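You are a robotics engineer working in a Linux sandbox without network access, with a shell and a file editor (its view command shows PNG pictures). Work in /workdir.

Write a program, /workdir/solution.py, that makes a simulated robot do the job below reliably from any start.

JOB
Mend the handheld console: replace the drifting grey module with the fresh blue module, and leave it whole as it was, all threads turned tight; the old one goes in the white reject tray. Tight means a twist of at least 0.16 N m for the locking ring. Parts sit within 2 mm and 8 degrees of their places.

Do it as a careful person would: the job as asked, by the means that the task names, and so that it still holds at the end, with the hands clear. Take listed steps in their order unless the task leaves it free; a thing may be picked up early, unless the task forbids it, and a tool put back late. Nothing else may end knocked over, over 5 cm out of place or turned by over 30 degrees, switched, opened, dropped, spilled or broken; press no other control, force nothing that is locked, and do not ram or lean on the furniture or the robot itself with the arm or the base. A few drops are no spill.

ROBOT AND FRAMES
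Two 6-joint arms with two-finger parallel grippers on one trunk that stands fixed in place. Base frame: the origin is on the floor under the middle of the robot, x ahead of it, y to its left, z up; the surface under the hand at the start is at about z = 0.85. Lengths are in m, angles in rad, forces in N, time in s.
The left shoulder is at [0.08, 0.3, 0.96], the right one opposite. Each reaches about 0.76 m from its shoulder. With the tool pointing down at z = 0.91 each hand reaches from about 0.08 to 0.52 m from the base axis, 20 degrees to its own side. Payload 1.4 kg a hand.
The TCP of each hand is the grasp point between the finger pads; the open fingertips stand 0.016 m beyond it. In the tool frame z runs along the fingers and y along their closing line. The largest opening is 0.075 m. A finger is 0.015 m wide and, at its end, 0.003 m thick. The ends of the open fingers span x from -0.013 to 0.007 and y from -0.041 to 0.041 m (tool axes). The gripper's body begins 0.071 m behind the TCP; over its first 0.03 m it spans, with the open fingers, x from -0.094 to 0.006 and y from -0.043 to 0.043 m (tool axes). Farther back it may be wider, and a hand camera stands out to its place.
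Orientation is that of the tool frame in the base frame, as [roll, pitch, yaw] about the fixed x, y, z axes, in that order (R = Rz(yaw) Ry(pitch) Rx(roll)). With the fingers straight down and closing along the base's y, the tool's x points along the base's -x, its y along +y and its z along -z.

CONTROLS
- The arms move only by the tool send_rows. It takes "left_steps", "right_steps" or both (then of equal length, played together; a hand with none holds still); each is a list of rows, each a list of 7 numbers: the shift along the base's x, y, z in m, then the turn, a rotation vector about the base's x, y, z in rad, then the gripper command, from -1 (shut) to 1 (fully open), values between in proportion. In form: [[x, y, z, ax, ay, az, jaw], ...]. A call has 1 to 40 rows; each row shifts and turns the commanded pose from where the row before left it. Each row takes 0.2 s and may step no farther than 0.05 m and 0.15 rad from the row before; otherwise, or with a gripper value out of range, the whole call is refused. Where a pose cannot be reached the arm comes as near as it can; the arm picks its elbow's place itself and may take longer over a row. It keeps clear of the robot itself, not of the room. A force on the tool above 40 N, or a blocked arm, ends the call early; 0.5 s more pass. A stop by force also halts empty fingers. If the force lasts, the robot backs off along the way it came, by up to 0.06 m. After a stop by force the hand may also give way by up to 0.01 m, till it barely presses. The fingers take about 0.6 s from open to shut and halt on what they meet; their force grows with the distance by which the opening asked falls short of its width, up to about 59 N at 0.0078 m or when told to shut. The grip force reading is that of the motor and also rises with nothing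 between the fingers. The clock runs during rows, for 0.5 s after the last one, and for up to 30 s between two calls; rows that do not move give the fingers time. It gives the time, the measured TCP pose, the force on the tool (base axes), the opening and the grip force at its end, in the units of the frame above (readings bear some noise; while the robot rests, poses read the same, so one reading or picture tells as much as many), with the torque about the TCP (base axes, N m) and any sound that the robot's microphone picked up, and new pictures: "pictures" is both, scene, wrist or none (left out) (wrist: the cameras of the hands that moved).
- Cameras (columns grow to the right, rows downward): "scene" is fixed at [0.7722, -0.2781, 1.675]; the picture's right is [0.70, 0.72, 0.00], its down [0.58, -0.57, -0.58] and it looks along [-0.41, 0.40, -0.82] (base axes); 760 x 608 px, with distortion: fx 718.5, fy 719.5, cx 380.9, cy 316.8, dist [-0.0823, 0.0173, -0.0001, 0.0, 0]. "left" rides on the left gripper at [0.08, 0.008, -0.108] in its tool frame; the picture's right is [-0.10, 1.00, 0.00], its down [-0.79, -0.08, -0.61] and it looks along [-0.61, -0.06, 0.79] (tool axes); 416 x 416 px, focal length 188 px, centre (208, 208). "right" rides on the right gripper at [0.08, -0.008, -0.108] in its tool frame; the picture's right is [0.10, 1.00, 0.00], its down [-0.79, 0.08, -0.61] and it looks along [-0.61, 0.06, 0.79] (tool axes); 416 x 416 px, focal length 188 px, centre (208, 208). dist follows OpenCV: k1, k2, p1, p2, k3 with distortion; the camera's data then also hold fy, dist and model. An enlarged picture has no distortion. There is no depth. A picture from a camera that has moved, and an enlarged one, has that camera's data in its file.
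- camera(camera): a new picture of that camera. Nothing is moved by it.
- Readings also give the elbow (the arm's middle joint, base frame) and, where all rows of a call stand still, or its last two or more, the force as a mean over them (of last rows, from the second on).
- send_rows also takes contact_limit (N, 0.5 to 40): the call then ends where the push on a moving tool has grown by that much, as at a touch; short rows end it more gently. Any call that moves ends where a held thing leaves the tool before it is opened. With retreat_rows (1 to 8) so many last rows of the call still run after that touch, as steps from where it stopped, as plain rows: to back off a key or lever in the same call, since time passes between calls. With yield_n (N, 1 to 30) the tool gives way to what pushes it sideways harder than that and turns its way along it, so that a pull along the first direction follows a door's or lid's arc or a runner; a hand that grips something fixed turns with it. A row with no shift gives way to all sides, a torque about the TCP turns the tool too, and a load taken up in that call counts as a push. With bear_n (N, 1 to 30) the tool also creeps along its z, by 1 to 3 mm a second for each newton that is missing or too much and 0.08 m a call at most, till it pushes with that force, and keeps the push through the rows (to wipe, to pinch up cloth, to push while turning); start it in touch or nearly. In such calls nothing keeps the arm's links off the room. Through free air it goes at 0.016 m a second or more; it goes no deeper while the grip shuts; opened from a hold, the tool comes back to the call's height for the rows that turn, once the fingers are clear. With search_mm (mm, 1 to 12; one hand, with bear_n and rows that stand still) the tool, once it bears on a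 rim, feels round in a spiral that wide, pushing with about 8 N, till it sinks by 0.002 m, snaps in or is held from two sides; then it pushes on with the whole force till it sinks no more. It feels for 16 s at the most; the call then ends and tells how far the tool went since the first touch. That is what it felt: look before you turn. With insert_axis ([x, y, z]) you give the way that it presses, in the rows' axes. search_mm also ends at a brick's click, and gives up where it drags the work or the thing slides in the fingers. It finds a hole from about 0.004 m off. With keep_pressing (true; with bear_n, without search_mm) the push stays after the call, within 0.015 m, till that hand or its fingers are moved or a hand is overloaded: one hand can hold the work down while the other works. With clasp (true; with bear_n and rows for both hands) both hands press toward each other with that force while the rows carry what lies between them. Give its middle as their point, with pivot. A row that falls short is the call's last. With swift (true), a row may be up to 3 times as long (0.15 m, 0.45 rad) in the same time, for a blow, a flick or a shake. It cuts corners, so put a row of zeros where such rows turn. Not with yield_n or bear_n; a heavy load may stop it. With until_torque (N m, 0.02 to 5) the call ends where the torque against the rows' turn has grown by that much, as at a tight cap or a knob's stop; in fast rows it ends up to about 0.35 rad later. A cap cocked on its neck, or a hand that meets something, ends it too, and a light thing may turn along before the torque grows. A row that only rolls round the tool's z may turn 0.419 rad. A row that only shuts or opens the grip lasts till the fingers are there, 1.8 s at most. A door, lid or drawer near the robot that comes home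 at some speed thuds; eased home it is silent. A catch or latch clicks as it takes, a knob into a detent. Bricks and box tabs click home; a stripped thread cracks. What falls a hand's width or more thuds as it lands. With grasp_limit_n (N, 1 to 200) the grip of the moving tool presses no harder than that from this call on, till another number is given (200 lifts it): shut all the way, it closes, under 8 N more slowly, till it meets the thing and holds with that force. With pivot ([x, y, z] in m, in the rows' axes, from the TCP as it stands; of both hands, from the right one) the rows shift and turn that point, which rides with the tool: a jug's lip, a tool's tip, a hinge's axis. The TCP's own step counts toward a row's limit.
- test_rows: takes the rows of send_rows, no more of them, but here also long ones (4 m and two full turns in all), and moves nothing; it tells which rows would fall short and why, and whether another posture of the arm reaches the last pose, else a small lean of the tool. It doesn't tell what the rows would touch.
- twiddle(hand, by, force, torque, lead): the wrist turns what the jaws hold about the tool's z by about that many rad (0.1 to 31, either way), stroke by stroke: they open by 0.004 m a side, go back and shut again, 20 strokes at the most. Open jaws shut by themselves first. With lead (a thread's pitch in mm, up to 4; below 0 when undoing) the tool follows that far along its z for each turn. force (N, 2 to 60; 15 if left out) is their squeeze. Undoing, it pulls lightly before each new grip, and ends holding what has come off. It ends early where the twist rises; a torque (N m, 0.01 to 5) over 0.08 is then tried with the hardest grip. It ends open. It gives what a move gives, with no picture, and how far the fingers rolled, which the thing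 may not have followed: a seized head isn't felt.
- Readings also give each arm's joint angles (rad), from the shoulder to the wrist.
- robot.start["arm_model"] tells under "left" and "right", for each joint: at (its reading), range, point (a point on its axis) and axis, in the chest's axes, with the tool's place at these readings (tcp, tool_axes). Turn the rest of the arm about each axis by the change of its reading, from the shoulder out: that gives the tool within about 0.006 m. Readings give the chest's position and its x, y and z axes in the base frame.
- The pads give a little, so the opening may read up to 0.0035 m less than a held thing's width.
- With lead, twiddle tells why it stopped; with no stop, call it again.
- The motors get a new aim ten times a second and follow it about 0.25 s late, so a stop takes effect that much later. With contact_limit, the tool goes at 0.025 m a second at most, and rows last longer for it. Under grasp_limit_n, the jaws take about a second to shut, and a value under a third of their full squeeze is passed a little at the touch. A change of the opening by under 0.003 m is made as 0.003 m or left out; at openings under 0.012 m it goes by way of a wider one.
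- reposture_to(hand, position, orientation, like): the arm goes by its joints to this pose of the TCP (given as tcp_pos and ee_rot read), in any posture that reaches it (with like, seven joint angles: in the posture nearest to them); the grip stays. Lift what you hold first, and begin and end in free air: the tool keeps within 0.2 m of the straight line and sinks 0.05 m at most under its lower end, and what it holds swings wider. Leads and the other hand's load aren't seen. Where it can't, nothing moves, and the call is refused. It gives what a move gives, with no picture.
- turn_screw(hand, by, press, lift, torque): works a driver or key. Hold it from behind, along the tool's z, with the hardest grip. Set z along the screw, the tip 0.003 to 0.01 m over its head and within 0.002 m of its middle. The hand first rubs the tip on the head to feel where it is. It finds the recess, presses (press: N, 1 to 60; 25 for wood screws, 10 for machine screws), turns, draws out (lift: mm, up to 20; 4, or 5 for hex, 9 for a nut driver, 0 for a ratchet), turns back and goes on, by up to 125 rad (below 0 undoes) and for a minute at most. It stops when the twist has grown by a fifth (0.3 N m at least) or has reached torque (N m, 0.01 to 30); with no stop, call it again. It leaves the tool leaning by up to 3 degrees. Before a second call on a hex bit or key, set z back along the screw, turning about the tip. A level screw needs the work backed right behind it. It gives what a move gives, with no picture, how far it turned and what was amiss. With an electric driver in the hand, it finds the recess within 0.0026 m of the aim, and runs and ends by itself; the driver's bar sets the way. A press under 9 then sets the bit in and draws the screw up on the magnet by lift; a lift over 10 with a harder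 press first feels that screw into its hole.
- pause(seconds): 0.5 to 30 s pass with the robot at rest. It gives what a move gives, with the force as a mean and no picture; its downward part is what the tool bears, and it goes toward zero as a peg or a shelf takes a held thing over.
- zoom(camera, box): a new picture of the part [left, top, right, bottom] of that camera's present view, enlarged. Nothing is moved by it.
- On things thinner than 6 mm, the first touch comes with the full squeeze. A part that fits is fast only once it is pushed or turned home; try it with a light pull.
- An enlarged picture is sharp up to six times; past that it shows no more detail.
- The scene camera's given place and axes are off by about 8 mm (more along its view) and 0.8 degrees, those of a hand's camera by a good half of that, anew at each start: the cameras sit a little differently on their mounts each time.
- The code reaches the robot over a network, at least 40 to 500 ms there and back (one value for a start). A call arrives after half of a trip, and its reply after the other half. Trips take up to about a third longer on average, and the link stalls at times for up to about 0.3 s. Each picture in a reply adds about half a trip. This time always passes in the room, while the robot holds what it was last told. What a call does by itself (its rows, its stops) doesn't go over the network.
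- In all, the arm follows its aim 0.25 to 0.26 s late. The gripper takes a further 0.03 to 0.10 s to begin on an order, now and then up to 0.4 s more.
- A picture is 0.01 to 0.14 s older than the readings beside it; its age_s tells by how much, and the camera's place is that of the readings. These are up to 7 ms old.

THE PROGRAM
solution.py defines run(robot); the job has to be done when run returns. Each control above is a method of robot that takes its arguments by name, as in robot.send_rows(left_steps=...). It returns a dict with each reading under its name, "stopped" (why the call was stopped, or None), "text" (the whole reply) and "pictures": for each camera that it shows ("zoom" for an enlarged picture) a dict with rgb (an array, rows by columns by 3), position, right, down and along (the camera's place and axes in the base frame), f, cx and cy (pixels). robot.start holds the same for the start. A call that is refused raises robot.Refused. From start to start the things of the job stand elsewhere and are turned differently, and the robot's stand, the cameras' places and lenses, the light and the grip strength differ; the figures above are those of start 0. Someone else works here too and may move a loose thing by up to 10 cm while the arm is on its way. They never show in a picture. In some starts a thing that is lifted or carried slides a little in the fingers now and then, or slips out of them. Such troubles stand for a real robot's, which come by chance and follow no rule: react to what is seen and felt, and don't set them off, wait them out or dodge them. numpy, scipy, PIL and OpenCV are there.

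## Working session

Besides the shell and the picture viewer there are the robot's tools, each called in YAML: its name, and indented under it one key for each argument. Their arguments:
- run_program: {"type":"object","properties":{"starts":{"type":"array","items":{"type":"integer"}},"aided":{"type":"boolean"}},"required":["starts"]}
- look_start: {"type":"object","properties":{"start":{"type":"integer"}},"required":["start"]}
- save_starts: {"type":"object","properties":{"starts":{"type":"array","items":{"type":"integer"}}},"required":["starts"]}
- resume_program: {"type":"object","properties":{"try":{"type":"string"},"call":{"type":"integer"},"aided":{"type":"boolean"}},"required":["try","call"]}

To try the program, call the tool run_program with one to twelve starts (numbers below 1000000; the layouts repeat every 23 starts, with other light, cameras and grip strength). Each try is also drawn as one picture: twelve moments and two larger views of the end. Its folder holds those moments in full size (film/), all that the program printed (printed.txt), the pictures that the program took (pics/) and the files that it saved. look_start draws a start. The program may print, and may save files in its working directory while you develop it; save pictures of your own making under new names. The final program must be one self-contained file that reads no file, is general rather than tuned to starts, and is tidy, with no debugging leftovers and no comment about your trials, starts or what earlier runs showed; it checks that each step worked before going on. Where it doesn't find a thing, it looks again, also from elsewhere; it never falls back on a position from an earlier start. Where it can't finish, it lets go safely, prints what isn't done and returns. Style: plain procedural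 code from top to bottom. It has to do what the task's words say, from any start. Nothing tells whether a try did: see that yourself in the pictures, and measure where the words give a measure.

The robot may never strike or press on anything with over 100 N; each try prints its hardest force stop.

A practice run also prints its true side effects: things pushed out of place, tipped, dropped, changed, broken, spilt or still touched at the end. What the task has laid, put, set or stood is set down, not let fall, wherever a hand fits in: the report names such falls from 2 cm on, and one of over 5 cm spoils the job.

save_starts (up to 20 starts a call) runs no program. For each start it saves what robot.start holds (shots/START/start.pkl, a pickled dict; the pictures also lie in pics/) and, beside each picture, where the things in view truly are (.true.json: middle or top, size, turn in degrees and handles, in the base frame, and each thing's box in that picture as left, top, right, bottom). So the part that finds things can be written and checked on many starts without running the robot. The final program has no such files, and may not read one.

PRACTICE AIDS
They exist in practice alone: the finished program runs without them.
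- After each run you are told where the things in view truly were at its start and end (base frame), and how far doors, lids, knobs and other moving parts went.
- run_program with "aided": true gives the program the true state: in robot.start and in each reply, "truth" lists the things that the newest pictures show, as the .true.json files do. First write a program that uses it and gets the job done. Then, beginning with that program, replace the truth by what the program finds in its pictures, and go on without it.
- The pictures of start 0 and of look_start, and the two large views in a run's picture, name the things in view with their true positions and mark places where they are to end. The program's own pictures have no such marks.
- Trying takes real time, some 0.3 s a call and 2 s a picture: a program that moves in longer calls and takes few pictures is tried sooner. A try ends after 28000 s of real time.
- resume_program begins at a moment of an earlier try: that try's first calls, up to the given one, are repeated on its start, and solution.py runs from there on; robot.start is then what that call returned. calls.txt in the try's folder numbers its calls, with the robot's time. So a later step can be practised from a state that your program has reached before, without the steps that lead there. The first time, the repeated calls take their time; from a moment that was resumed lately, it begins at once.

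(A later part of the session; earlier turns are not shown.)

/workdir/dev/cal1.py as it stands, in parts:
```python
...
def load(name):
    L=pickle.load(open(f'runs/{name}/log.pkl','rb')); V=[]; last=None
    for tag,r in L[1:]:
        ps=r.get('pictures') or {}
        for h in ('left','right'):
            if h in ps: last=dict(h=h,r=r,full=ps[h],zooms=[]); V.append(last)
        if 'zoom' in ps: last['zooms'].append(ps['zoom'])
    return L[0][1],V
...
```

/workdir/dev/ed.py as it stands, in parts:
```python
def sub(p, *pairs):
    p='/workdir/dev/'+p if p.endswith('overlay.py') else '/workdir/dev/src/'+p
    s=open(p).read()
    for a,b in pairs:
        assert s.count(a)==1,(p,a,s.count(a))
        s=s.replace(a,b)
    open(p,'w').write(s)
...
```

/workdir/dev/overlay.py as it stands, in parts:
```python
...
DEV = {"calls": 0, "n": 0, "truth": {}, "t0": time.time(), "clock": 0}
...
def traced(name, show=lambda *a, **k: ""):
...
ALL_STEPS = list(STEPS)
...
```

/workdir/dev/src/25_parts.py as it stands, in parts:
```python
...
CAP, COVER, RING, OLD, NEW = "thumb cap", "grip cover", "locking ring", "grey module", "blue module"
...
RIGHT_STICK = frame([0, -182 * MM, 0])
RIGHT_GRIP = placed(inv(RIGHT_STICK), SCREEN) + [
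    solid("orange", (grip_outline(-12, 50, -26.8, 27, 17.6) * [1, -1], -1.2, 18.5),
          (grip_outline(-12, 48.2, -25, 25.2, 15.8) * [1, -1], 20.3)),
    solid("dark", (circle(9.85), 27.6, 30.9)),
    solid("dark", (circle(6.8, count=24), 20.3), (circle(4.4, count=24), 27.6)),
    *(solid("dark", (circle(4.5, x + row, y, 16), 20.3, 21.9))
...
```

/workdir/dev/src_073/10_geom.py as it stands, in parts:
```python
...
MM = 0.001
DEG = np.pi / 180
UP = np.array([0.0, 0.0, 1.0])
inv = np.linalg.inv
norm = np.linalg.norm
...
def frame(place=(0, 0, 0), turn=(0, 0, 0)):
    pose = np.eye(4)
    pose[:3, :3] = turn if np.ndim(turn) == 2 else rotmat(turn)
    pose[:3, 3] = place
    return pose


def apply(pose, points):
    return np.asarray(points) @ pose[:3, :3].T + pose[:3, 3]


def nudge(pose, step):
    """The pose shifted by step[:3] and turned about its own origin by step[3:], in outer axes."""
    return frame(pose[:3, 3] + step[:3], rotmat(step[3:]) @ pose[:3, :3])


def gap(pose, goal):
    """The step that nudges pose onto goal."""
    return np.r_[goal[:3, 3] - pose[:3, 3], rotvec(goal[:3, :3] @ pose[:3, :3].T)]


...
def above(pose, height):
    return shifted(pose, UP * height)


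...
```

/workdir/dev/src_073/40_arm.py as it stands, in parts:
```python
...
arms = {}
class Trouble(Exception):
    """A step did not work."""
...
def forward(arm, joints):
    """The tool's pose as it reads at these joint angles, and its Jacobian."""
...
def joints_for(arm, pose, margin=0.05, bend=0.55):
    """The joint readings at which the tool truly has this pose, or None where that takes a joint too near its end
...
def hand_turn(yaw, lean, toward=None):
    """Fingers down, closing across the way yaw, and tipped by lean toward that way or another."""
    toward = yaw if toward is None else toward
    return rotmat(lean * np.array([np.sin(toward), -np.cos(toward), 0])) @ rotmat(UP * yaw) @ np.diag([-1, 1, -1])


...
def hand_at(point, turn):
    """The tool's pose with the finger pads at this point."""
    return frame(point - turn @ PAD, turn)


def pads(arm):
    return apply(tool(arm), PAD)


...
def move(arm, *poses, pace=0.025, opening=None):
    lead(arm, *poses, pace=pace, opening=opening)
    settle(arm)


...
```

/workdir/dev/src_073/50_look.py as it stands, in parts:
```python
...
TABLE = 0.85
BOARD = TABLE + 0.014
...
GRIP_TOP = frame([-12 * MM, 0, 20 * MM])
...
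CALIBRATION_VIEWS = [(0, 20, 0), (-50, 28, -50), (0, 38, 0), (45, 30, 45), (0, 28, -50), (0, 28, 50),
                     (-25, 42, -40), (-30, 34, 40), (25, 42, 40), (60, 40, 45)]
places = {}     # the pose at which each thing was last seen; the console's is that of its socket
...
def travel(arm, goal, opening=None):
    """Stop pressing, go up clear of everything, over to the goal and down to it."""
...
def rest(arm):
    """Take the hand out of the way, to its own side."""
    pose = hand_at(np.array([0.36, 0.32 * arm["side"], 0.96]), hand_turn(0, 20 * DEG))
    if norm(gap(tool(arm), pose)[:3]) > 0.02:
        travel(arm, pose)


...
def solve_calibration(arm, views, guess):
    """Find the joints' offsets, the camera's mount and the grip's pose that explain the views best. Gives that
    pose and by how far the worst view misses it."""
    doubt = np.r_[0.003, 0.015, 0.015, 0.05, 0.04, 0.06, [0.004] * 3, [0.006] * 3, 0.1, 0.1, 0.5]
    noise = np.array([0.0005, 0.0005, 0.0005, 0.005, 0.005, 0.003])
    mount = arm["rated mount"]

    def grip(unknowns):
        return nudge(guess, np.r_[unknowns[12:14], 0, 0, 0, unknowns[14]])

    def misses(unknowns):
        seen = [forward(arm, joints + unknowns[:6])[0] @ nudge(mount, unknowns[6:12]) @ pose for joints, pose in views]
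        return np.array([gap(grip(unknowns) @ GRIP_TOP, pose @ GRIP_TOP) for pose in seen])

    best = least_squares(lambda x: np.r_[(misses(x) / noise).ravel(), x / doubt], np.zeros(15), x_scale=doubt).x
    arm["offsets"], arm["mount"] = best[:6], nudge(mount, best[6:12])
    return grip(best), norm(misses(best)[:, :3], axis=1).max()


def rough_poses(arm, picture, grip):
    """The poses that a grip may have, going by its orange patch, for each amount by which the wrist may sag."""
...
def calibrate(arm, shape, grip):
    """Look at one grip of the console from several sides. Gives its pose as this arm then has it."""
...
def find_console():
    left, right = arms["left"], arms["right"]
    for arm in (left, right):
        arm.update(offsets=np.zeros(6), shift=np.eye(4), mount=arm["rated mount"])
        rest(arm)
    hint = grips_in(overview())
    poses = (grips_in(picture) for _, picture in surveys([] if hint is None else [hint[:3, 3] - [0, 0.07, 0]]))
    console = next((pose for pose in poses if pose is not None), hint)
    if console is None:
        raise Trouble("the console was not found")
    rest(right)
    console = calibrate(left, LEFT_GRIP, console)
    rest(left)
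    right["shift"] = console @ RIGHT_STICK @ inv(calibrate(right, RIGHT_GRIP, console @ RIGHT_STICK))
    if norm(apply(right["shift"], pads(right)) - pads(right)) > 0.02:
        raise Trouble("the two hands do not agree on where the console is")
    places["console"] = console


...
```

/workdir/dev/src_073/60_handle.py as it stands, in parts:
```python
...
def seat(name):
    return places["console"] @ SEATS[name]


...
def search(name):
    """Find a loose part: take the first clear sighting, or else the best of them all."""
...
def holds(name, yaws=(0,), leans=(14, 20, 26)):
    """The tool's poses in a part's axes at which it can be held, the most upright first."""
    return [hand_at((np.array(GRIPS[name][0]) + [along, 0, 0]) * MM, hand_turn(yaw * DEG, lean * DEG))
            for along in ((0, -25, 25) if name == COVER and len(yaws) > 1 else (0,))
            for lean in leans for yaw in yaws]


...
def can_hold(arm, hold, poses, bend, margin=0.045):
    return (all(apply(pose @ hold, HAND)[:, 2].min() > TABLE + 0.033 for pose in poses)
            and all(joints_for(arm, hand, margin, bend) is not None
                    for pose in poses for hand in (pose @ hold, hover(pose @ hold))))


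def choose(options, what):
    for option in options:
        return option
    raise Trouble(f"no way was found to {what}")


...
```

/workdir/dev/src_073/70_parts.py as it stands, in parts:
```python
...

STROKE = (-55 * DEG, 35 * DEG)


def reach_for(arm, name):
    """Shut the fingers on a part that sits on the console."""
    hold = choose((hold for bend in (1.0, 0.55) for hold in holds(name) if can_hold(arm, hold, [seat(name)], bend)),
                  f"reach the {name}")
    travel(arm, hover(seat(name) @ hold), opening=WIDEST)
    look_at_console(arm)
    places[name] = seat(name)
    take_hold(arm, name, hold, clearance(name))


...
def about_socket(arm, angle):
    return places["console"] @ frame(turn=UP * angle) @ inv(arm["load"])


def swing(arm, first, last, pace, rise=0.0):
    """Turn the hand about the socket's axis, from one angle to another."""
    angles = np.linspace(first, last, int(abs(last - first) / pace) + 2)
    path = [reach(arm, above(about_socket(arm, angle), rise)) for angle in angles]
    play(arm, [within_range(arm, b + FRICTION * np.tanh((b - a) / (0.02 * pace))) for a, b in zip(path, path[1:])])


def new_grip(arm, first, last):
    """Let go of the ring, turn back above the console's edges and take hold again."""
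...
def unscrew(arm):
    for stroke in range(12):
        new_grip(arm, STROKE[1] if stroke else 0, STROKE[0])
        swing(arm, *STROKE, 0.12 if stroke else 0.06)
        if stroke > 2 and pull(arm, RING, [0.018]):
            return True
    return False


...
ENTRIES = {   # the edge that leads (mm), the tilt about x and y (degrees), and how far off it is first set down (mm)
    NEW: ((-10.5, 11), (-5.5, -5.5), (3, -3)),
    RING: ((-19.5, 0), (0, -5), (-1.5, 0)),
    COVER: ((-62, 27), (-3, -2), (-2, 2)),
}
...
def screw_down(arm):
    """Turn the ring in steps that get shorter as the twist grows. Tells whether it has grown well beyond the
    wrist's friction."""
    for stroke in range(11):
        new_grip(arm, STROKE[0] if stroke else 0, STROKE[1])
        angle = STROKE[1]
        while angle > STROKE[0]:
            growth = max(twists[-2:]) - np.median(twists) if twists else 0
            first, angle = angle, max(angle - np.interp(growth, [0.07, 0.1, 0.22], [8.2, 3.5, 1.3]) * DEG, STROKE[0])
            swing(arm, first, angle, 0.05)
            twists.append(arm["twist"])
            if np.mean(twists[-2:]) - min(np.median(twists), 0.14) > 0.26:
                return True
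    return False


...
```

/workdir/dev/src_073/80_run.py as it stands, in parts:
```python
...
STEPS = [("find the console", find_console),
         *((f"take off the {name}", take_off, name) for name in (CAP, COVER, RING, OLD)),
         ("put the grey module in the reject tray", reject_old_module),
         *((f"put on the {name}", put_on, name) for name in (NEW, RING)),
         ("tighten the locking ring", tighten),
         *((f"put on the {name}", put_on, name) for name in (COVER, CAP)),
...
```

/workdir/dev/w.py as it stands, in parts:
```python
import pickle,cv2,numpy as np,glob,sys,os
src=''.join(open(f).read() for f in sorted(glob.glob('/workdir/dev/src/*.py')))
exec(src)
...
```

```bash
cd /workdir; cat dev/ed.py; cat dev/w.py; python3 - <<'E'
import sys; sys.path.insert(0,'/workdir/dev')
import pickle,glob,re,numpy as np
exec(''.join(open(f).read() for f in sorted(glob.glob('/workdir/dev/src/*.py'))))
np.set_printoptions(precision=3,suppress=True,linewidth=200)
res=[]
for f in sorted(glob.glob('/workdir/runs/07[023]_start*/cp_1.pkl')):
    d=pickle.load(open(f,'rb')); t=open(f.replace('cp_1.pkl','log.txt')).read()
    c=re.search(r'thumb cap \[(\d+), (-?\d+)',t); c=np.array([float(c.group(1)),float(c.group(2))])
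    row=[]
    for n in ('left','right'):
        a=d['arms'][n]
        g=re.search(r'calibrate %s \(([-\d.]+) ([-\d.]+)'%n,t); g=np.array([float(g.group(1)),float(g.group(2))])
        sh=(forward(a,a['at'])[0]-forward(a,a['at']+a['offsets'])[0])[:3,3]*1e3
        row+= [*(g-c+[0,182*(n=='right')]), *(g+sh[:2]-c+[0,182*(n=='right')]), sh[2]]
    res.append(row)
res=np.array(res); print(len(res)); print(res.mean(0)); print(res.std(0)); print(abs(res).max(0))
E
```

```text
def sub(p, *pairs):
    p='/workdir/dev/'+p if p.endswith('overlay.py') else '/workdir/dev/src/'+p
    s=open(p).read()
    for a,b in pairs:
        assert s.count(a)==1,(p,a,s.count(a))
        s=s.replace(a,b)
    open(p,'w').write(s)
def cut(p, start, end, new):
    p='/workdir/dev/src/'+p
    s=open(p).read(); a=s.index(start); b=s.index(end,a) if end else len(s)
    open(p,'w').write(s[:a]+new+s[b:])
import pickle,cv2,numpy as np,glob,sys,os
src=''.join(open(f).read() for f in sorted(glob.glob('/workdir/dev/src/*.py')))
exec(src)
np.set_printoptions(precision=3,suppress=True,linewidth=200)
def wide(run,n):
    d=pickle.load(open(f'/workdir/runs/{run}/wide/{n:03d}.pkl','rb')) if isinstance(n,int) else pickle.load(open(n,'rb'))
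    d['pic']['smooth']=d['pic']['smooth'].astype(np.float32)
    places.clear(); places.update(d['places'])
    return d['arm'],d['pic'],d['truth']
36
[-0.311  0.731  2.263 -1.33   0.927 -2.967 -1.444  2.717  1.532  1.517]
[7.782 3.448 0.931 0.886 0.913 7.762 4.019 1.879 0.678 1.107]
[12.7   10.7    4.37   2.684  2.968 21.5   11.7    7.184  3.668  3.983]
```

```bash
cd /workdir; python3 - <<'E'
import sys; sys.path.insert(0,'/workdir/dev')
from ed import *
sub('50_look.py',
('''    arm["offsets"], arm["mount"] = best[:6], nudge(mount, best[6:12])
    return grip(best), norm(misses(best)[:, :3], axis=1).max()
''','''    arm["offsets"], arm["mount"] = best[:6], nudge(mount, best[6:12])
    read, bent = (forward(arm, arm["at"] + offsets)[0] for offsets in (0, arm["offsets"]))
    arm["shift"] = frame(gap(bent, read)[:3] * [1, 1, 0])   # the tool's place reads better than its tilt
    return arm["shift"] @ grip(best), norm(misses(best)[:, :3], axis=1).max()
'''),
('''    right["shift"] = console @ RIGHT_STICK @ inv(calibrate(right, RIGHT_GRIP, console @ RIGHT_STICK))
    if norm(apply(right["shift"], pads(right)) - pads(right)) > 0.02:
        raise Trouble("the two hands do not agree on where the console is")
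''','''    mismatch = console @ RIGHT_STICK @ inv(calibrate(right, RIGHT_GRIP, console @ RIGHT_STICK))
    if norm(apply(mismatch, pads(right)) - pads(right)) > 0.04:
        raise Trouble("the two hands do not agree on where the console is")
    right["shift"] = mismatch @ right["shift"]
'''))
E
cat > /tmp/reach.py <<'E'
exec(open('/workdir/dev/w.py').read())
d=pickle.load(open('/workdir/runs/073_start125/cp_1.pkl','rb'))
arms.update(d['arms']); L,R=arms['left'],arms['right']
print(L['range'])
def setoff(a,o):
    a['offsets']=np.array(o,float); read,bent=(forward(a,a['at']+x)[0] for x in (0,a['offsets'])); a['shift']=frame(gap(bent,read)[:3]*[1,1,0])
def views(a,grip):
    n=0
    for yaw,lean,toward in np.array(CALIBRATION_VIEWS)*DEG:
        n+= joints_for(a,hand_at((grip@GRIP_TOP)[:3,3]+UP*.06,hand_turn(yaw,lean,toward)),bend=.95) is not None
    return n
def check(cx,cy,yaw=0):
    C=frame([cx,cy,BOARD],UP*yaw*DEG)@frame([.012,.091,0]); places['console']=C; out=[]
    nl,nr=views(L,C),views(R,C@RIGHT_STICK)
    if nl<6: out.append('vL%d'%nl)
    if nr<6: out.append('vR%d'%nr)
    for name in (CAP,COVER,RING,OLD):
        h=next(((hold,bend) for bend in (1.0,.55) for hold in holds(name) if can_hold(L,hold,[seat(name)],bend)),None)
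        if h is None: out.append('NO'+name[-4:]); continue
        if h[1]<1 : out.append('b'+name[-4:]) if name==RING else 0
        L['load']=inv(h[0]); L['holds']=name
        if name==RING:
            bad=[a for a in range(-55,36,5) for r in (0,.01) if joints_for(L,above(about_socket(L,a*DEG),r),.03,.3) is None]
            if bad: out.append('stroke%d..%d'%(min(bad),max(bad)))
        n2=NEW if name==OLD else name
        if n2 in ENTRIES:
            toe,tilt,start=(np.r_[v,0] for v in ENTRIES[n2])
            for off in (start+10*UP,2.5*UP):
                p=C@frame((toe+off)*MM,tilt*DEG)@frame(-toe*MM)@inv(L['load'])
                if joints_for(L,p,.03,.3) is None: out.append('slide'+n2[-4:]); break
    turns=[hand_turn(-10*DEG,l*DEG,65*DEG) for l in (25,29,33,37,41)]
    spot=np.array([-12,-116,9])*MM; over=apply(C,spot)+UP*.045
    turn=next((t for t in turns if joints_for(R,hand_at(over,t),bend=.85) is not None),None)
    if turn is None: out.append('holdfar'); turn=turns[-1]
    if any(joints_for(R,hand_at(p,turn),.03,.3) is None for p in (over,over-UP*.047)): out.append('NOhold')
    tray=frame([cx-.01,cy-.205,TABLE+.004])
    if not any(can_hold(R,h,[tray],.55) for h in holds(OLD)): out.append('NOtray')
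    return out
for o4,o5 in ((0,0),(-.1,0),(.1,0),(-.1,.06),(-.1,-.06)):
    for a in (L,R): setoff(a,[0,0,.008,o4,o5,0])
    print('offsets',o4,o5)
    for cx in (.37,.42,.47,.52):
        print('  ',cx,{cy:' '.join(check(cx,cy)) for cy in (-.13,-.08,-.03,.02,.07,.12,.17) if check(cx,cy)})
E
python3 /tmp/reach.py
```

```text
[[-2.583 -1.536  0.035 -1.536  0.035 -2.059]
 [ 3.019  2.059  3.054  1.536  3.107  2.059]]
offsets 0 0
   0.37 {-0.13: 'vL5'}
   0.42 {-0.13: 'vL4', -0.08: 'vL5'}
   0.47 {-0.13: 'vL3 NO cap bring stroke25..35', -0.08: 'vL4', 0.17: 'vR3'}
   0.52 {-0.13: 'vL1 NO cap NOover NOring NOdule', -0.08: 'vL2 NO cap NOring NOdule', -0.03: 'vL4 bring', 0.07: 'vR4', 0.12: 'vR3', 0.17: 'vR1 holdfar NOhold'}
offsets -0.1 0
   0.37 {-0.13: 'vL4', -0.08: 'vL5'}
   0.42 {-0.13: 'vL4 bring stroke25..35', -0.08: 'vL5', 0.17: 'vR5'}
   0.47 {-0.13: 'vL1 NO cap NOover NOring NOdule', -0.08: 'vL4 bring stroke35..35', -0.03: 'vL4', 0.12: 'vR4', 0.17: 'vR3 holdfar'}
   0.52 {-0.13: 'vL1 NO cap NOover NOring NOdule', -0.08: 'vL1 NO cap NOover NOring NOdule', -0.03: 'vL2 vR5 NO cap bring stroke30..35', 0.02: 'vL2 vR4 bring stroke35..35', 0.07: 'vR4', 0.12: 'vR2 holdfar', 0.17: 'vR0 holdfar NOhold'}
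offsets 0.1 0
   0.37 {-0.13: 'vL5'}
   0.42 {-0.13: 'vL4'}
   0.47 {-0.13: 'vL4 bring stroke35..35', -0.08: 'vL4', 0.17: 'vR4'}
   0.52 {-0.13: 'vL1 NO cap NOover NOring NOdule', -0.08: 'vL4 bring stroke35..35', -0.03: 'vL4', 0.12: 'vR4', 0.17: 'vR3 holdfar'}
offsets -0.1 0.06
   0.37 {-0.13: 'vL5', -0.08: 'vL5'}
   0.42 {-0.13: 'vL4 bring stroke30..35', -0.08: 'vL5'}
   0.47 {-0.13: 'vL2 NO cap NOring NOdule', -0.08: 'vL4 bring stroke30..35', -0.03: 'vL4', 0.12: 'vR5', 0.17: 'vR3'}
   0.52 {-0.13: 'vL1 NO cap NOover NOring NOdule', -0.08: 'vL2 NO cap NOover NOring NOdule', -0.03: 'vL2 vR5 bring stroke35..35', 0.02: 'vL3 vR5 bring', 0.07: 'vR4', 0.12: 'vR3 holdfar', 0.17: 'vR0 holdfar NOhold'}
offsets -0.1 -0.06
   0.37 {-0.13: 'vL4', -0.08: 'vL5'}
   0.42 {-0.13: 'vL4 bring stroke30..35', -0.08: 'vL4', 0.17: 'vR3'}
   0.47 {-0.13: 'vL1 NO cap NOover NOring NOdule', -0.08: 'vL4 bring stroke30..35', -0.03: 'vL4', 0.12: 'vR3', 0.17: 'vR3 holdfar'}
   0.52 {-0.13: 'vL1 NO cap NOover NOring NOdule', -0.08: 'vL1 NO cap NOover NOring NOdule', -0.03: 'vL2 vR5 NO cap NOring NOdule', 0.02: 'vL2 vR4 bring', 0.07: 'vR3 holdfar', 0.12: 'vR2 holdfar NOhold', 0.17: 'vR0 holdfar NOhold'}
```

```bash
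cd /workdir; cat >> /tmp/reach.py <<'E'
print('---- stroke margins')
for o4 in (0,-.05,-.1):
  for a in (L,R): setoff(a,[0,0,.008,o4,0,0])
  for cx,cy in ((.42,-.08),(.47,-.03),(.47,-.08),(.47,.02),(.47,.12),(.42,.12)):
    C=frame([cx,cy,BOARD])@frame([.012,.091,0]); places['console']=C
    s=''
    for i,hold in enumerate(holds(RING)):
        L['load']=inv(hold)
        ok=[can_hold(L,hold,[seat(RING)],b) for b in (1.0,.55)]
        q=[joints_for(L,above(about_socket(L,a*DEG),r),-1,-1) for a in (-55,0,20,35) for r in (0,.01)]
        s+=' | %s'%''.join('-+'[k] for k in ok)+''.join(' x' if j is None else ' %.2f/%.2f'%(j[2],1.536-j[3]) for j in q[1::2])
    print(o4,cx,cy,s)
E
python3 /tmp/reach.py | sed -n '/stroke margins/,$p'
```

```text
---- stroke margins
0 0.42 -0.08  | -+ 1.12/0.50 1.09/0.44 1.04/0.36 1.00/0.28 | ++ 1.32/0.68 1.26/0.60 1.16/0.46 1.06/0.33 | ++ 1.49/0.86 1.41/0.74 1.26/0.55 1.12/0.37
0 0.47 -0.03  | -+ 0.99/0.43 0.98/0.42 0.93/0.34 0.88/0.26 | ++ 1.20/0.62 1.19/0.60 1.10/0.48 1.00/0.35 | ++ 1.38/0.80 1.36/0.77 1.24/0.61 1.09/0.43
0 0.47 -0.08  | -- 0.67/0.29 0.63/0.24 0.52/0.13 0.34/-0.01 | -+ 0.99/0.54 0.93/0.47 0.79/0.32 0.61/0.15 | ++ 1.21/0.75 1.14/0.66 0.96/0.46 0.74/0.24
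0 0.47 0.02  | ++ 1.18/0.50 1.18/0.51 1.15/0.45 1.12/0.38 | ++ 1.35/0.66 1.36/0.68 1.30/0.58 1.22/0.48 | ++ 1.50/0.81 1.52/0.85 1.43/0.71 1.32/0.56
0 0.47 0.12  | ++ 1.38/0.54 1.41/0.62 1.39/0.58 1.37/0.53 | ++ 1.50/0.66 1.57/0.78 1.54/0.72 1.49/0.64 | ++ 1.62/0.78 1.72/0.95 1.67/0.86 1.59/0.75
0 0.42 0.12  | ++ 1.66/0.64 1.69/0.70 1.67/0.67 1.65/0.62 | ++ 1.77/0.75 1.82/0.85 1.79/0.79 1.75/0.71 | ++ 1.87/0.86 1.95/1.00 1.90/0.91 1.83/0.80
-0.05 0.42 -0.08  | -+ 1.03/0.41 1.00/0.36 0.95/0.27 0.90/0.19 | ++ 1.25/0.61 1.19/0.52 1.09/0.38 0.98/0.25 | ++ 1.43/0.79 1.35/0.68 1.20/0.49 1.04/0.30
-0.05 0.47 -0.03  | -+ 0.87/0.33 0.87/0.32 0.81/0.24 0.75/0.16 | -+ 1.11/0.53 1.10/0.52 1.01/0.39 0.89/0.26 | ++ 1.31/0.71 1.29/0.70 1.16/0.53 1.01/0.35
-0.05 0.47 -0.08  | -- 0.44/0.13 0.34/0.06 x x | -+ 0.88/0.44 0.82/0.38 0.64/0.20 0.28/-0.06 | -+ 1.13/0.66 1.06/0.58 0.86/0.37 0.59/0.13
-0.05 0.47 0.02  | -+ 1.08/0.41 1.09/0.43 1.06/0.36 1.02/0.30 | ++ 1.27/0.58 1.29/0.61 1.22/0.51 1.14/0.40 | ++ 1.43/0.74 1.46/0.78 1.36/0.64 1.24/0.49
-0.05 0.47 0.12  | ++ 1.30/0.46 1.33/0.54 1.32/0.50 1.29/0.45 | ++ 1.43/0.59 1.51/0.71 1.47/0.65 1.42/0.57 | ++ 1.55/0.71 1.66/0.88 1.61/0.80 1.53/0.68
-0.05 0.42 0.12  | ++ 1.60/0.57 1.63/0.64 1.61/0.60 1.59/0.55 | ++ 1.71/0.68 1.77/0.79 1.73/0.73 1.69/0.65 | ++ 1.81/0.80 1.90/0.94 1.85/0.85 1.78/0.74
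-0.1 0.42 -0.08  | -+ 0.94/0.32 0.91/0.27 0.85/0.18 0.79/0.09 | -+ 1.17/0.52 1.12/0.45 1.00/0.30 0.88/0.16 | ++ 1.37/0.71 1.29/0.61 1.13/0.42 0.96/0.22
-0.1 0.47 -0.03  | -- 0.74/0.21 0.73/0.21 0.66/0.12 0.58/0.03 | -+ 1.02/0.44 1.01/0.43 0.90/0.30 0.77/0.16 | ++ 1.23/0.63 1.22/0.62 1.08/0.45 0.91/0.26
-0.1 0.47 -0.08  | -- x x x x | -- 0.75/0.33 0.68/0.26 0.40/0.04 x | -+ 1.04/0.57 0.97/0.49 0.74/0.27 x
-0.1 0.47 0.02  | -+ 0.98/0.31 0.99/0.33 0.96/0.27 0.91/0.20 | ++ 1.18/0.49 1.21/0.53 1.14/0.43 1.05/0.31 | ++ 1.35/0.66 1.39/0.71 1.29/0.57 1.17/0.41
-0.1 0.47 0.12  | ++ 1.21/0.38 1.25/0.46 1.23/0.42 1.21/0.37 | ++ 1.35/0.51 1.43/0.64 1.39/0.57 1.34/0.49 | ++ 1.48/0.64 1.60/0.81 1.54/0.73 1.46/0.61
-0.1 0.42 0.12  | ++ 1.53/0.50 1.56/0.57 1.55/0.53 1.53/0.48 | ++ 1.64/0.61 1.71/0.72 1.67/0.66 1.63/0.58 | ++ 1.75/0.73 1.85/0.88 1.79/0.79 1.72/0.68
```

```bash
cd /workdir; python3 - <<'E'
import sys; sys.path.insert(0,'/workdir/dev')
from ed import *
sub('70_parts.py',
('''STROKE = (-55 * DEG, 35 * DEG)


''',''),
('''    hold = choose((hold for bend in (1.0, 0.55) for hold in holds(name) if can_hold(arm, hold, [seat(name)], bend)),
                  f"reach the {name}")
''','''    hold = choose((hold for bend in (1.0, 0.8, 0.55) for hold in holds(name)
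                   if can_hold(arm, hold, [seat(name)], bend)), f"reach the {name}")
'''),
('''def swing(arm, first''','''def stroke_ends(arm):
    """The least and the greatest angle about the socket at which the hand can hold the ring."""
    angles = [angle for angle in np.arange(-55, 36, 5) * DEG
              if joints_for(arm, above(about_socket(arm, angle), 0.01), 0.04, 0.5) is not None]
    return min(angles), max(angles)


def swing(arm, first'''),
('''    for stroke in range(12):
        new_grip(arm, STROKE[1] if stroke else 0, STROKE[0])
        swing(arm, *STROKE, 0.12 if stroke else 0.06)
''','''    low, high = stroke_ends(arm)
    for stroke in range(12):
        new_grip(arm, high if stroke else 0, low)
        swing(arm, low, high, 0.12 if stroke else 0.06)
'''),
('''    for stroke in range(11):
        new_grip(arm, STROKE[0] if stroke else 0, STROKE[1])
        angle = STROKE[1]
        while angle > STROKE[0]:
''','''    low, high = stroke_ends(arm)
    for stroke in range(11):
        new_grip(arm, low if stroke else 0, high)
        angle = high
        while angle > low:
'''),
('''[8.2, 3.5, 1.3]) * DEG, STROKE[0])''','''[8.2, 3.5, 1.3]) * DEG, low)'''))
E
grep -n STROKE dev/src/*.py dev/overlay.py dev/drop.py; grep -n "choose(" dev/src/*.py
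cat >> dev/overlay.py <<'E'
traced("stroke_ends", lambda o, arm: np.round(np.array(o) / DEG))
E
cat > dev/shove.py <<'E'

SHOVE = {150: (0, -0.05), 127: (0, -0.05)}
_find = find_console
def shoved():
    _find()
    left = arms["left"]
    if DEV.get("shoved"): return
    DEV["shoved"] = True
    C = places["console"]
    if not (C[0, 3] > 0.46 and C[1, 3] < 0.08): return
    rest(arms["right"])
    turn = hand_turn(0, 26 * DEG)
    p = apply(C, [-0.012, 0.05, 0]); p[2] = TABLE + 0.022
    travel(left, hand_at(p + UP * 0.05, turn), opening=0)
    move(left, hand_at(p, turn), pace=0.008)
    move(left, hand_at(p - [0, 0.068, 0], turn), pace=0.004)
    move(left, hand_at(p - [0, 0.05, -0.06], turn), pace=0.008)
    left["range"] = left["range"].copy(); left["range"][1][3] -= 0.05
    places.clear()
    _find()
STEPS[0] = ALL_STEPS[0] = ("find the console", shoved)
E
dev/build.sh dev/shove.py
```

```text
dev/src/60_handle.py:246:def choose(options, what):
dev/src/70_parts.py:5:    hold = choose((hold for bend in (1.0, 0.8, 0.55) for hold in holds(name)
1839 solution.py
```

run_program:
  starts: [20,43,150,147]
  aided: true

```text
start 20: the program ran to its end; ended at 769 s after 342 calls; force stops 0; side effects: none; picture: runs/076_start20/film.png
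truly, at the start (base frame, m): fresh blue module middle [0.522, 0.098, 0.861], turned -120.0 degrees; console grip cover middle [0.42, 0.111, 0.874], turned -90.0 degrees; console thumb cap middle [0.432, 0.111, 0.887], turned -90.0 degrees; white reject tray top [0.41, -0.185, 0.854], turned -90.0 degrees; spares tray middle [0.41, 0.225, 0.853], turned -90.0 degrees; white reject tray middle [0.41, -0.185, 0.853], turned -90.0 degrees; board brush middle [0.595, -0.2, 0.867], turned -10.0 degrees; rubber stamp middle [0.615, 0.335, 0.889], turned -90.0 degrees; sponge middle [0.6, 0.17, 0.866]; repair ticket middle [0.587, 0.45, 0.85], turned -90.0 degrees; handheld console middle [0.42, 0.02, 0.873], turned -90.0 degrees; flux-stained main board middle [0.613, -0.05, 0.854], turned -90.0 degrees; scrap tray middle [0.72, 0.25, 0.867], turned -90.0 degrees; new joystick module middle [0.696, 0.16, 0.863], turned -90.0 degrees; new joystick module middle [0.696, 0.122, 0.863], turned -90.0 degrees; board tray middle [0.655, -0.05, 0.856], turned -90.0 degrees
truly, at the end (base frame, m): fresh blue module middle [0.429, 0.111, 0.875], turned -89.0 degrees; console grip cover middle [0.417, 0.112, 0.874], turned -89.0 degrees; console thumb cap middle [0.429, 0.112, 0.887], turned -91.0 degrees; drifting grey module middle [0.41, -0.186, 0.865], turned -90.0 degrees; white reject tray top [0.41, -0.185, 0.854], turned -90.0 degrees; spares tray middle [0.41, 0.225, 0.853], turned -90.0 degrees; white reject tray middle [0.41, -0.185, 0.853], turned -90.0 degrees; rubber stamp middle [0.615, 0.335, 0.889], turned -90.0 degrees; board brush middle [0.595, -0.2, 0.867], turned -10.0 degrees; sponge middle [0.6, 0.17, 0.866]; handheld console middle [0.418, 0.021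, 0.873], turned -89.0 degrees; ink pad middle [0.7, 0.445, 0.858], turned -90.0 degrees; flux-stained main board middle [0.613, -0.05, 0.854], turned -90.0 degrees; worn joystick module middle [0.723, 0.272, 0.863], turned -90.0 degrees; scrap tray middle [0.72, 0.25, 0.867], turned -90.0 degrees; new joystick module middle [0.696, 0.16, 0.863], turned -90.0 degrees
clock 768 calls 342 cpu 32 []

start 43: the program ran to its end; ended at 635 s after 348 calls; force stops 0; side effects: none; picture: runs/076_start43/film.png
truly, at the start (base frame, m): fresh blue module middle [0.522, 0.098, 0.861], turned -120.0 degrees; console grip cover middle [0.42, 0.111, 0.874], turned -90.0 degrees; console thumb cap middle [0.432, 0.111, 0.887], turned -90.0 degrees; white reject tray top [0.41, -0.185, 0.854], turned -90.0 degrees; spares tray middle [0.41, 0.225, 0.853], turned -90.0 degrees; white reject tray middle [0.41, -0.185, 0.853], turned -90.0 degrees; board brush middle [0.595, -0.2, 0.867], turned -10.0 degrees; rubber stamp middle [0.615, 0.335, 0.889], turned -90.0 degrees; repair ticket middle [0.587, 0.45, 0.85], turned -90.0 degrees; sponge middle [0.6, 0.17, 0.866]; handheld console middle [0.42, 0.02, 0.873], turned -90.0 degrees; ink pad middle [0.7, 0.445, 0.858], turned -90.0 degrees; flux-stained main board middle [0.613, -0.05, 0.854], turned -90.0 degrees; scrap tray middle [0.72, 0.25, 0.867], turned -90.0 degrees; worn joystick module middle [0.723, 0.272, 0.863], turned -90.0 degrees; new joystick module middle [0.696, 0.16, 0.863], turned -90.0 degrees
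truly, at the end (base frame, m): fresh blue module middle [0.429, 0.11, 0.875], turned -90.0 degrees; console grip cover middle [0.417, 0.111, 0.874], turned -90.0 degrees; console thumb cap middle [0.429, 0.111, 0.887], turned -90.0 degrees; drifting grey module middle [0.411, -0.186, 0.865], turned -90.0 degrees; white reject tray top [0.41, -0.185, 0.854], turned -90.0 degrees; spares tray middle [0.41, 0.225, 0.853], turned -90.0 degrees; white reject tray middle [0.41, -0.185, 0.853], turned -90.0 degrees; rubber stamp middle [0.615, 0.335, 0.889], turned -90.0 degrees; board brush middle [0.595, -0.2, 0.867], turned -10.0 degrees; repair ticket middle [0.587, 0.45, 0.85], turned -90.0 degrees; sponge middle [0.6, 0.17, 0.866]; handheld console middle [0.418, 0.02, 0.873], turned -89.0 degrees; ink pad middle [0.7, 0.445, 0.858], turned -90.0 degrees; flux-stained main board middle [0.613, -0.05, 0.854], turned -90.0 degrees; worn joystick module middle [0.723, 0.272, 0.863], turned -90.0 degrees; scrap tray middle [0.72, 0.25, 0.867], turned -90.0 degrees
clock 635 calls 348 cpu 34 ['the grey module was not where it should be@147']

start 150: the program ran to its end; ended at 883 s after 470 calls; force stops 0; side effects: handheld was pushed out of place; handheld scrap was pushed out of place; picture: runs/076_start150/film.png
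truly, at the start (base frame, m): fresh blue module middle [0.379, 0.081, 0.861], turned -171.0 degrees; console grip cover middle [0.47, 0.061, 0.874], turned -90.0 degrees; console thumb cap middle [0.482, 0.061, 0.887], turned -90.0 degrees; white reject tray top [0.46, -0.235, 0.854], turned -90.0 degrees; white reject tray middle [0.46, -0.235, 0.853], turned -90.0 degrees; spares tray middle [0.46, 0.175, 0.853], turned -90.0 degrees; board brush middle [0.645, -0.25, 0.867], turned -10.0 degrees; handheld console middle [0.47, -0.03, 0.873], turned -90.0 degrees; sponge middle [0.65, 0.12, 0.866]; flux-stained main board middle [0.663, -0.1, 0.854], turned -90.0 degrees; board tray middle [0.705, -0.1, 0.856], turned -90.0 degrees; scrap tray middle [0.77, 0.2, 0.867], turned -90.0 degrees; unsoldered main board middle [0.751, -0.1, 0.854], turned -90.0 degrees; new joystick module middle [0.746, 0.072, 0.863], turned -90.0 degrees; new thumb cap middle [0.792, 0.11, 0.861], turned -90.0 degrees; parts tray middle [0.77, 0.07, 0.861], turned -90.0 degrees
truly, at the end (base frame, m): fresh blue module middle [0.509, -0.057, 0.875], turned -99.0 degrees; locking ring middle [0.51, -0.056, 0.872], turned -51.0 degrees; console grip cover middle [0.467, 0.336, 0.86], turned -89.0 degrees; console thumb cap middle [0.497, 0.264, 0.859], turned -76.0 degrees; drifting grey module middle [0.443, -0.302, 0.865], turned -100.0 degrees; white reject tray top [0.444, -0.302, 0.854], turned -99.0 degrees; white reject tray middle [0.444, -0.302, 0.853], turned -99.0 degrees; spares tray middle [0.46, 0.175, 0.853], turned -90.0 degrees; handheld console middle [0.484, -0.144, 0.873], turned -99.0 degrees; repair ticket middle [0.637, 0.4, 0.85], turned -90.0 degrees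; board brush middle [0.645, -0.25, 0.867], turned -10.0 degrees; rubber stamp middle [0.665, 0.285, 0.889], turned -90.0 degrees; sponge middle [0.65, 0.12, 0.866]; flux-stained main board middle [0.663, -0.1, 0.854], turned -90.0 degrees; ink pad middle [0.75, 0.395, 0.858], turned -90.0 degrees; board tray middle [0.705, -0.1, 0.856], turned -90.0 degrees
truly, parts that move: flux remover spray trigger turns from 0 (shut) to 20 (open) degrees: -0 at the start, -0 to -0 on the way, -0 at the end; bench scale tare button slides from 0 (shut) to 2 (open) mm: -0 at the start, -0 to -0 on the way, -0 at the end
Stopped because no way was found to move the grip cover. Not done: put on the grip cover; put on the thumb cap; see that the grey module is still in the reject tray
clock 883 calls 470 cpu 68 ['stopped in row 9 (left hand): the arm was blocked (hand on something outside); the commanded pose is now the measured one@363', 'the console was not where it had been@382', 'the console was not where it had been@393', 'the console was not where it had been@404', 'no way was found to move the grip cover@417', 'no way was found to move the grip cover@427', 'no way was found to move the grip cover@437', 'no way was found to move the grip cover@447', 'no way was found to move the grip cover@457', 'no way was found to move the grip cover@467']

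start 147: the program ran to its end; ended at 625 s after 343 calls; force stops 0; side effects: none; picture: runs/076_start147/film.png
truly, at the start (base frame, m): fresh blue module middle [0.508, 0.242, 0.861], turned 58.0 degrees; console grip cover middle [0.42, 0.061, 0.874], turned -90.0 degrees; console thumb cap middle [0.432, 0.061, 0.887], turned -90.0 degrees; white reject tray top [0.41, -0.235, 0.854], turned -90.0 degrees; white reject tray middle [0.41, -0.235, 0.853], turned -90.0 degrees; spares tray middle [0.41, 0.175, 0.853], turned -90.0 degrees; board brush middle [0.595, -0.25, 0.867], turned -10.0 degrees; rubber stamp middle [0.615, 0.285, 0.889], turned -90.0 degrees; repair ticket middle [0.587, 0.4, 0.85], turned -90.0 degrees; handheld console middle [0.42, -0.03, 0.873], turned -90.0 degrees; sponge middle [0.6, 0.12, 0.866]; flux-stained main board middle [0.613, -0.1, 0.854], turned -90.0 degrees; ink pad middle [0.7, 0.395, 0.858], turned -90.0 degrees; board tray middle [0.655, -0.1, 0.856], turned -90.0 degrees; worn joystick module middle [0.723, 0.222, 0.863], turned -90.0 degrees; scrap tray middle [0.72, 0.2, 0.867], turned -90.0 degrees
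truly, at the end (base frame, m): fresh blue module middle [0.429, 0.061, 0.875], turned -89.0 degrees; console grip cover middle [0.417, 0.062, 0.874], turned -89.0 degrees; console thumb cap middle [0.429, 0.062, 0.887], turned -90.0 degrees; drifting grey module middle [0.411, -0.236, 0.865], turned -89.0 degrees; white reject tray top [0.41, -0.235, 0.854], turned -90.0 degrees; white reject tray middle [0.41, -0.235, 0.853], turned -90.0 degrees; spares tray middle [0.41, 0.175, 0.853], turned -90.0 degrees; board brush middle [0.595, -0.25, 0.867], turned -10.0 degrees; repair ticket middle [0.587, 0.4, 0.85], turned -90.0 degrees; rubber stamp middle [0.615, 0.285, 0.889], turned -90.0 degrees; handheld console middle [0.418, -0.029, 0.873], turned -89.0 degrees; sponge middle [0.6, 0.12, 0.866]; flux-stained main board middle [0.613, -0.1, 0.854], turned -90.0 degrees; ink pad middle [0.7, 0.395, 0.858], turned -90.0 degrees; board tray middle [0.655, -0.1, 0.856], turned -90.0 degrees; worn joystick module middle [0.723, 0.222, 0.863], turned -90.0 degrees
clock 625 calls 343 cpu 33 []
```

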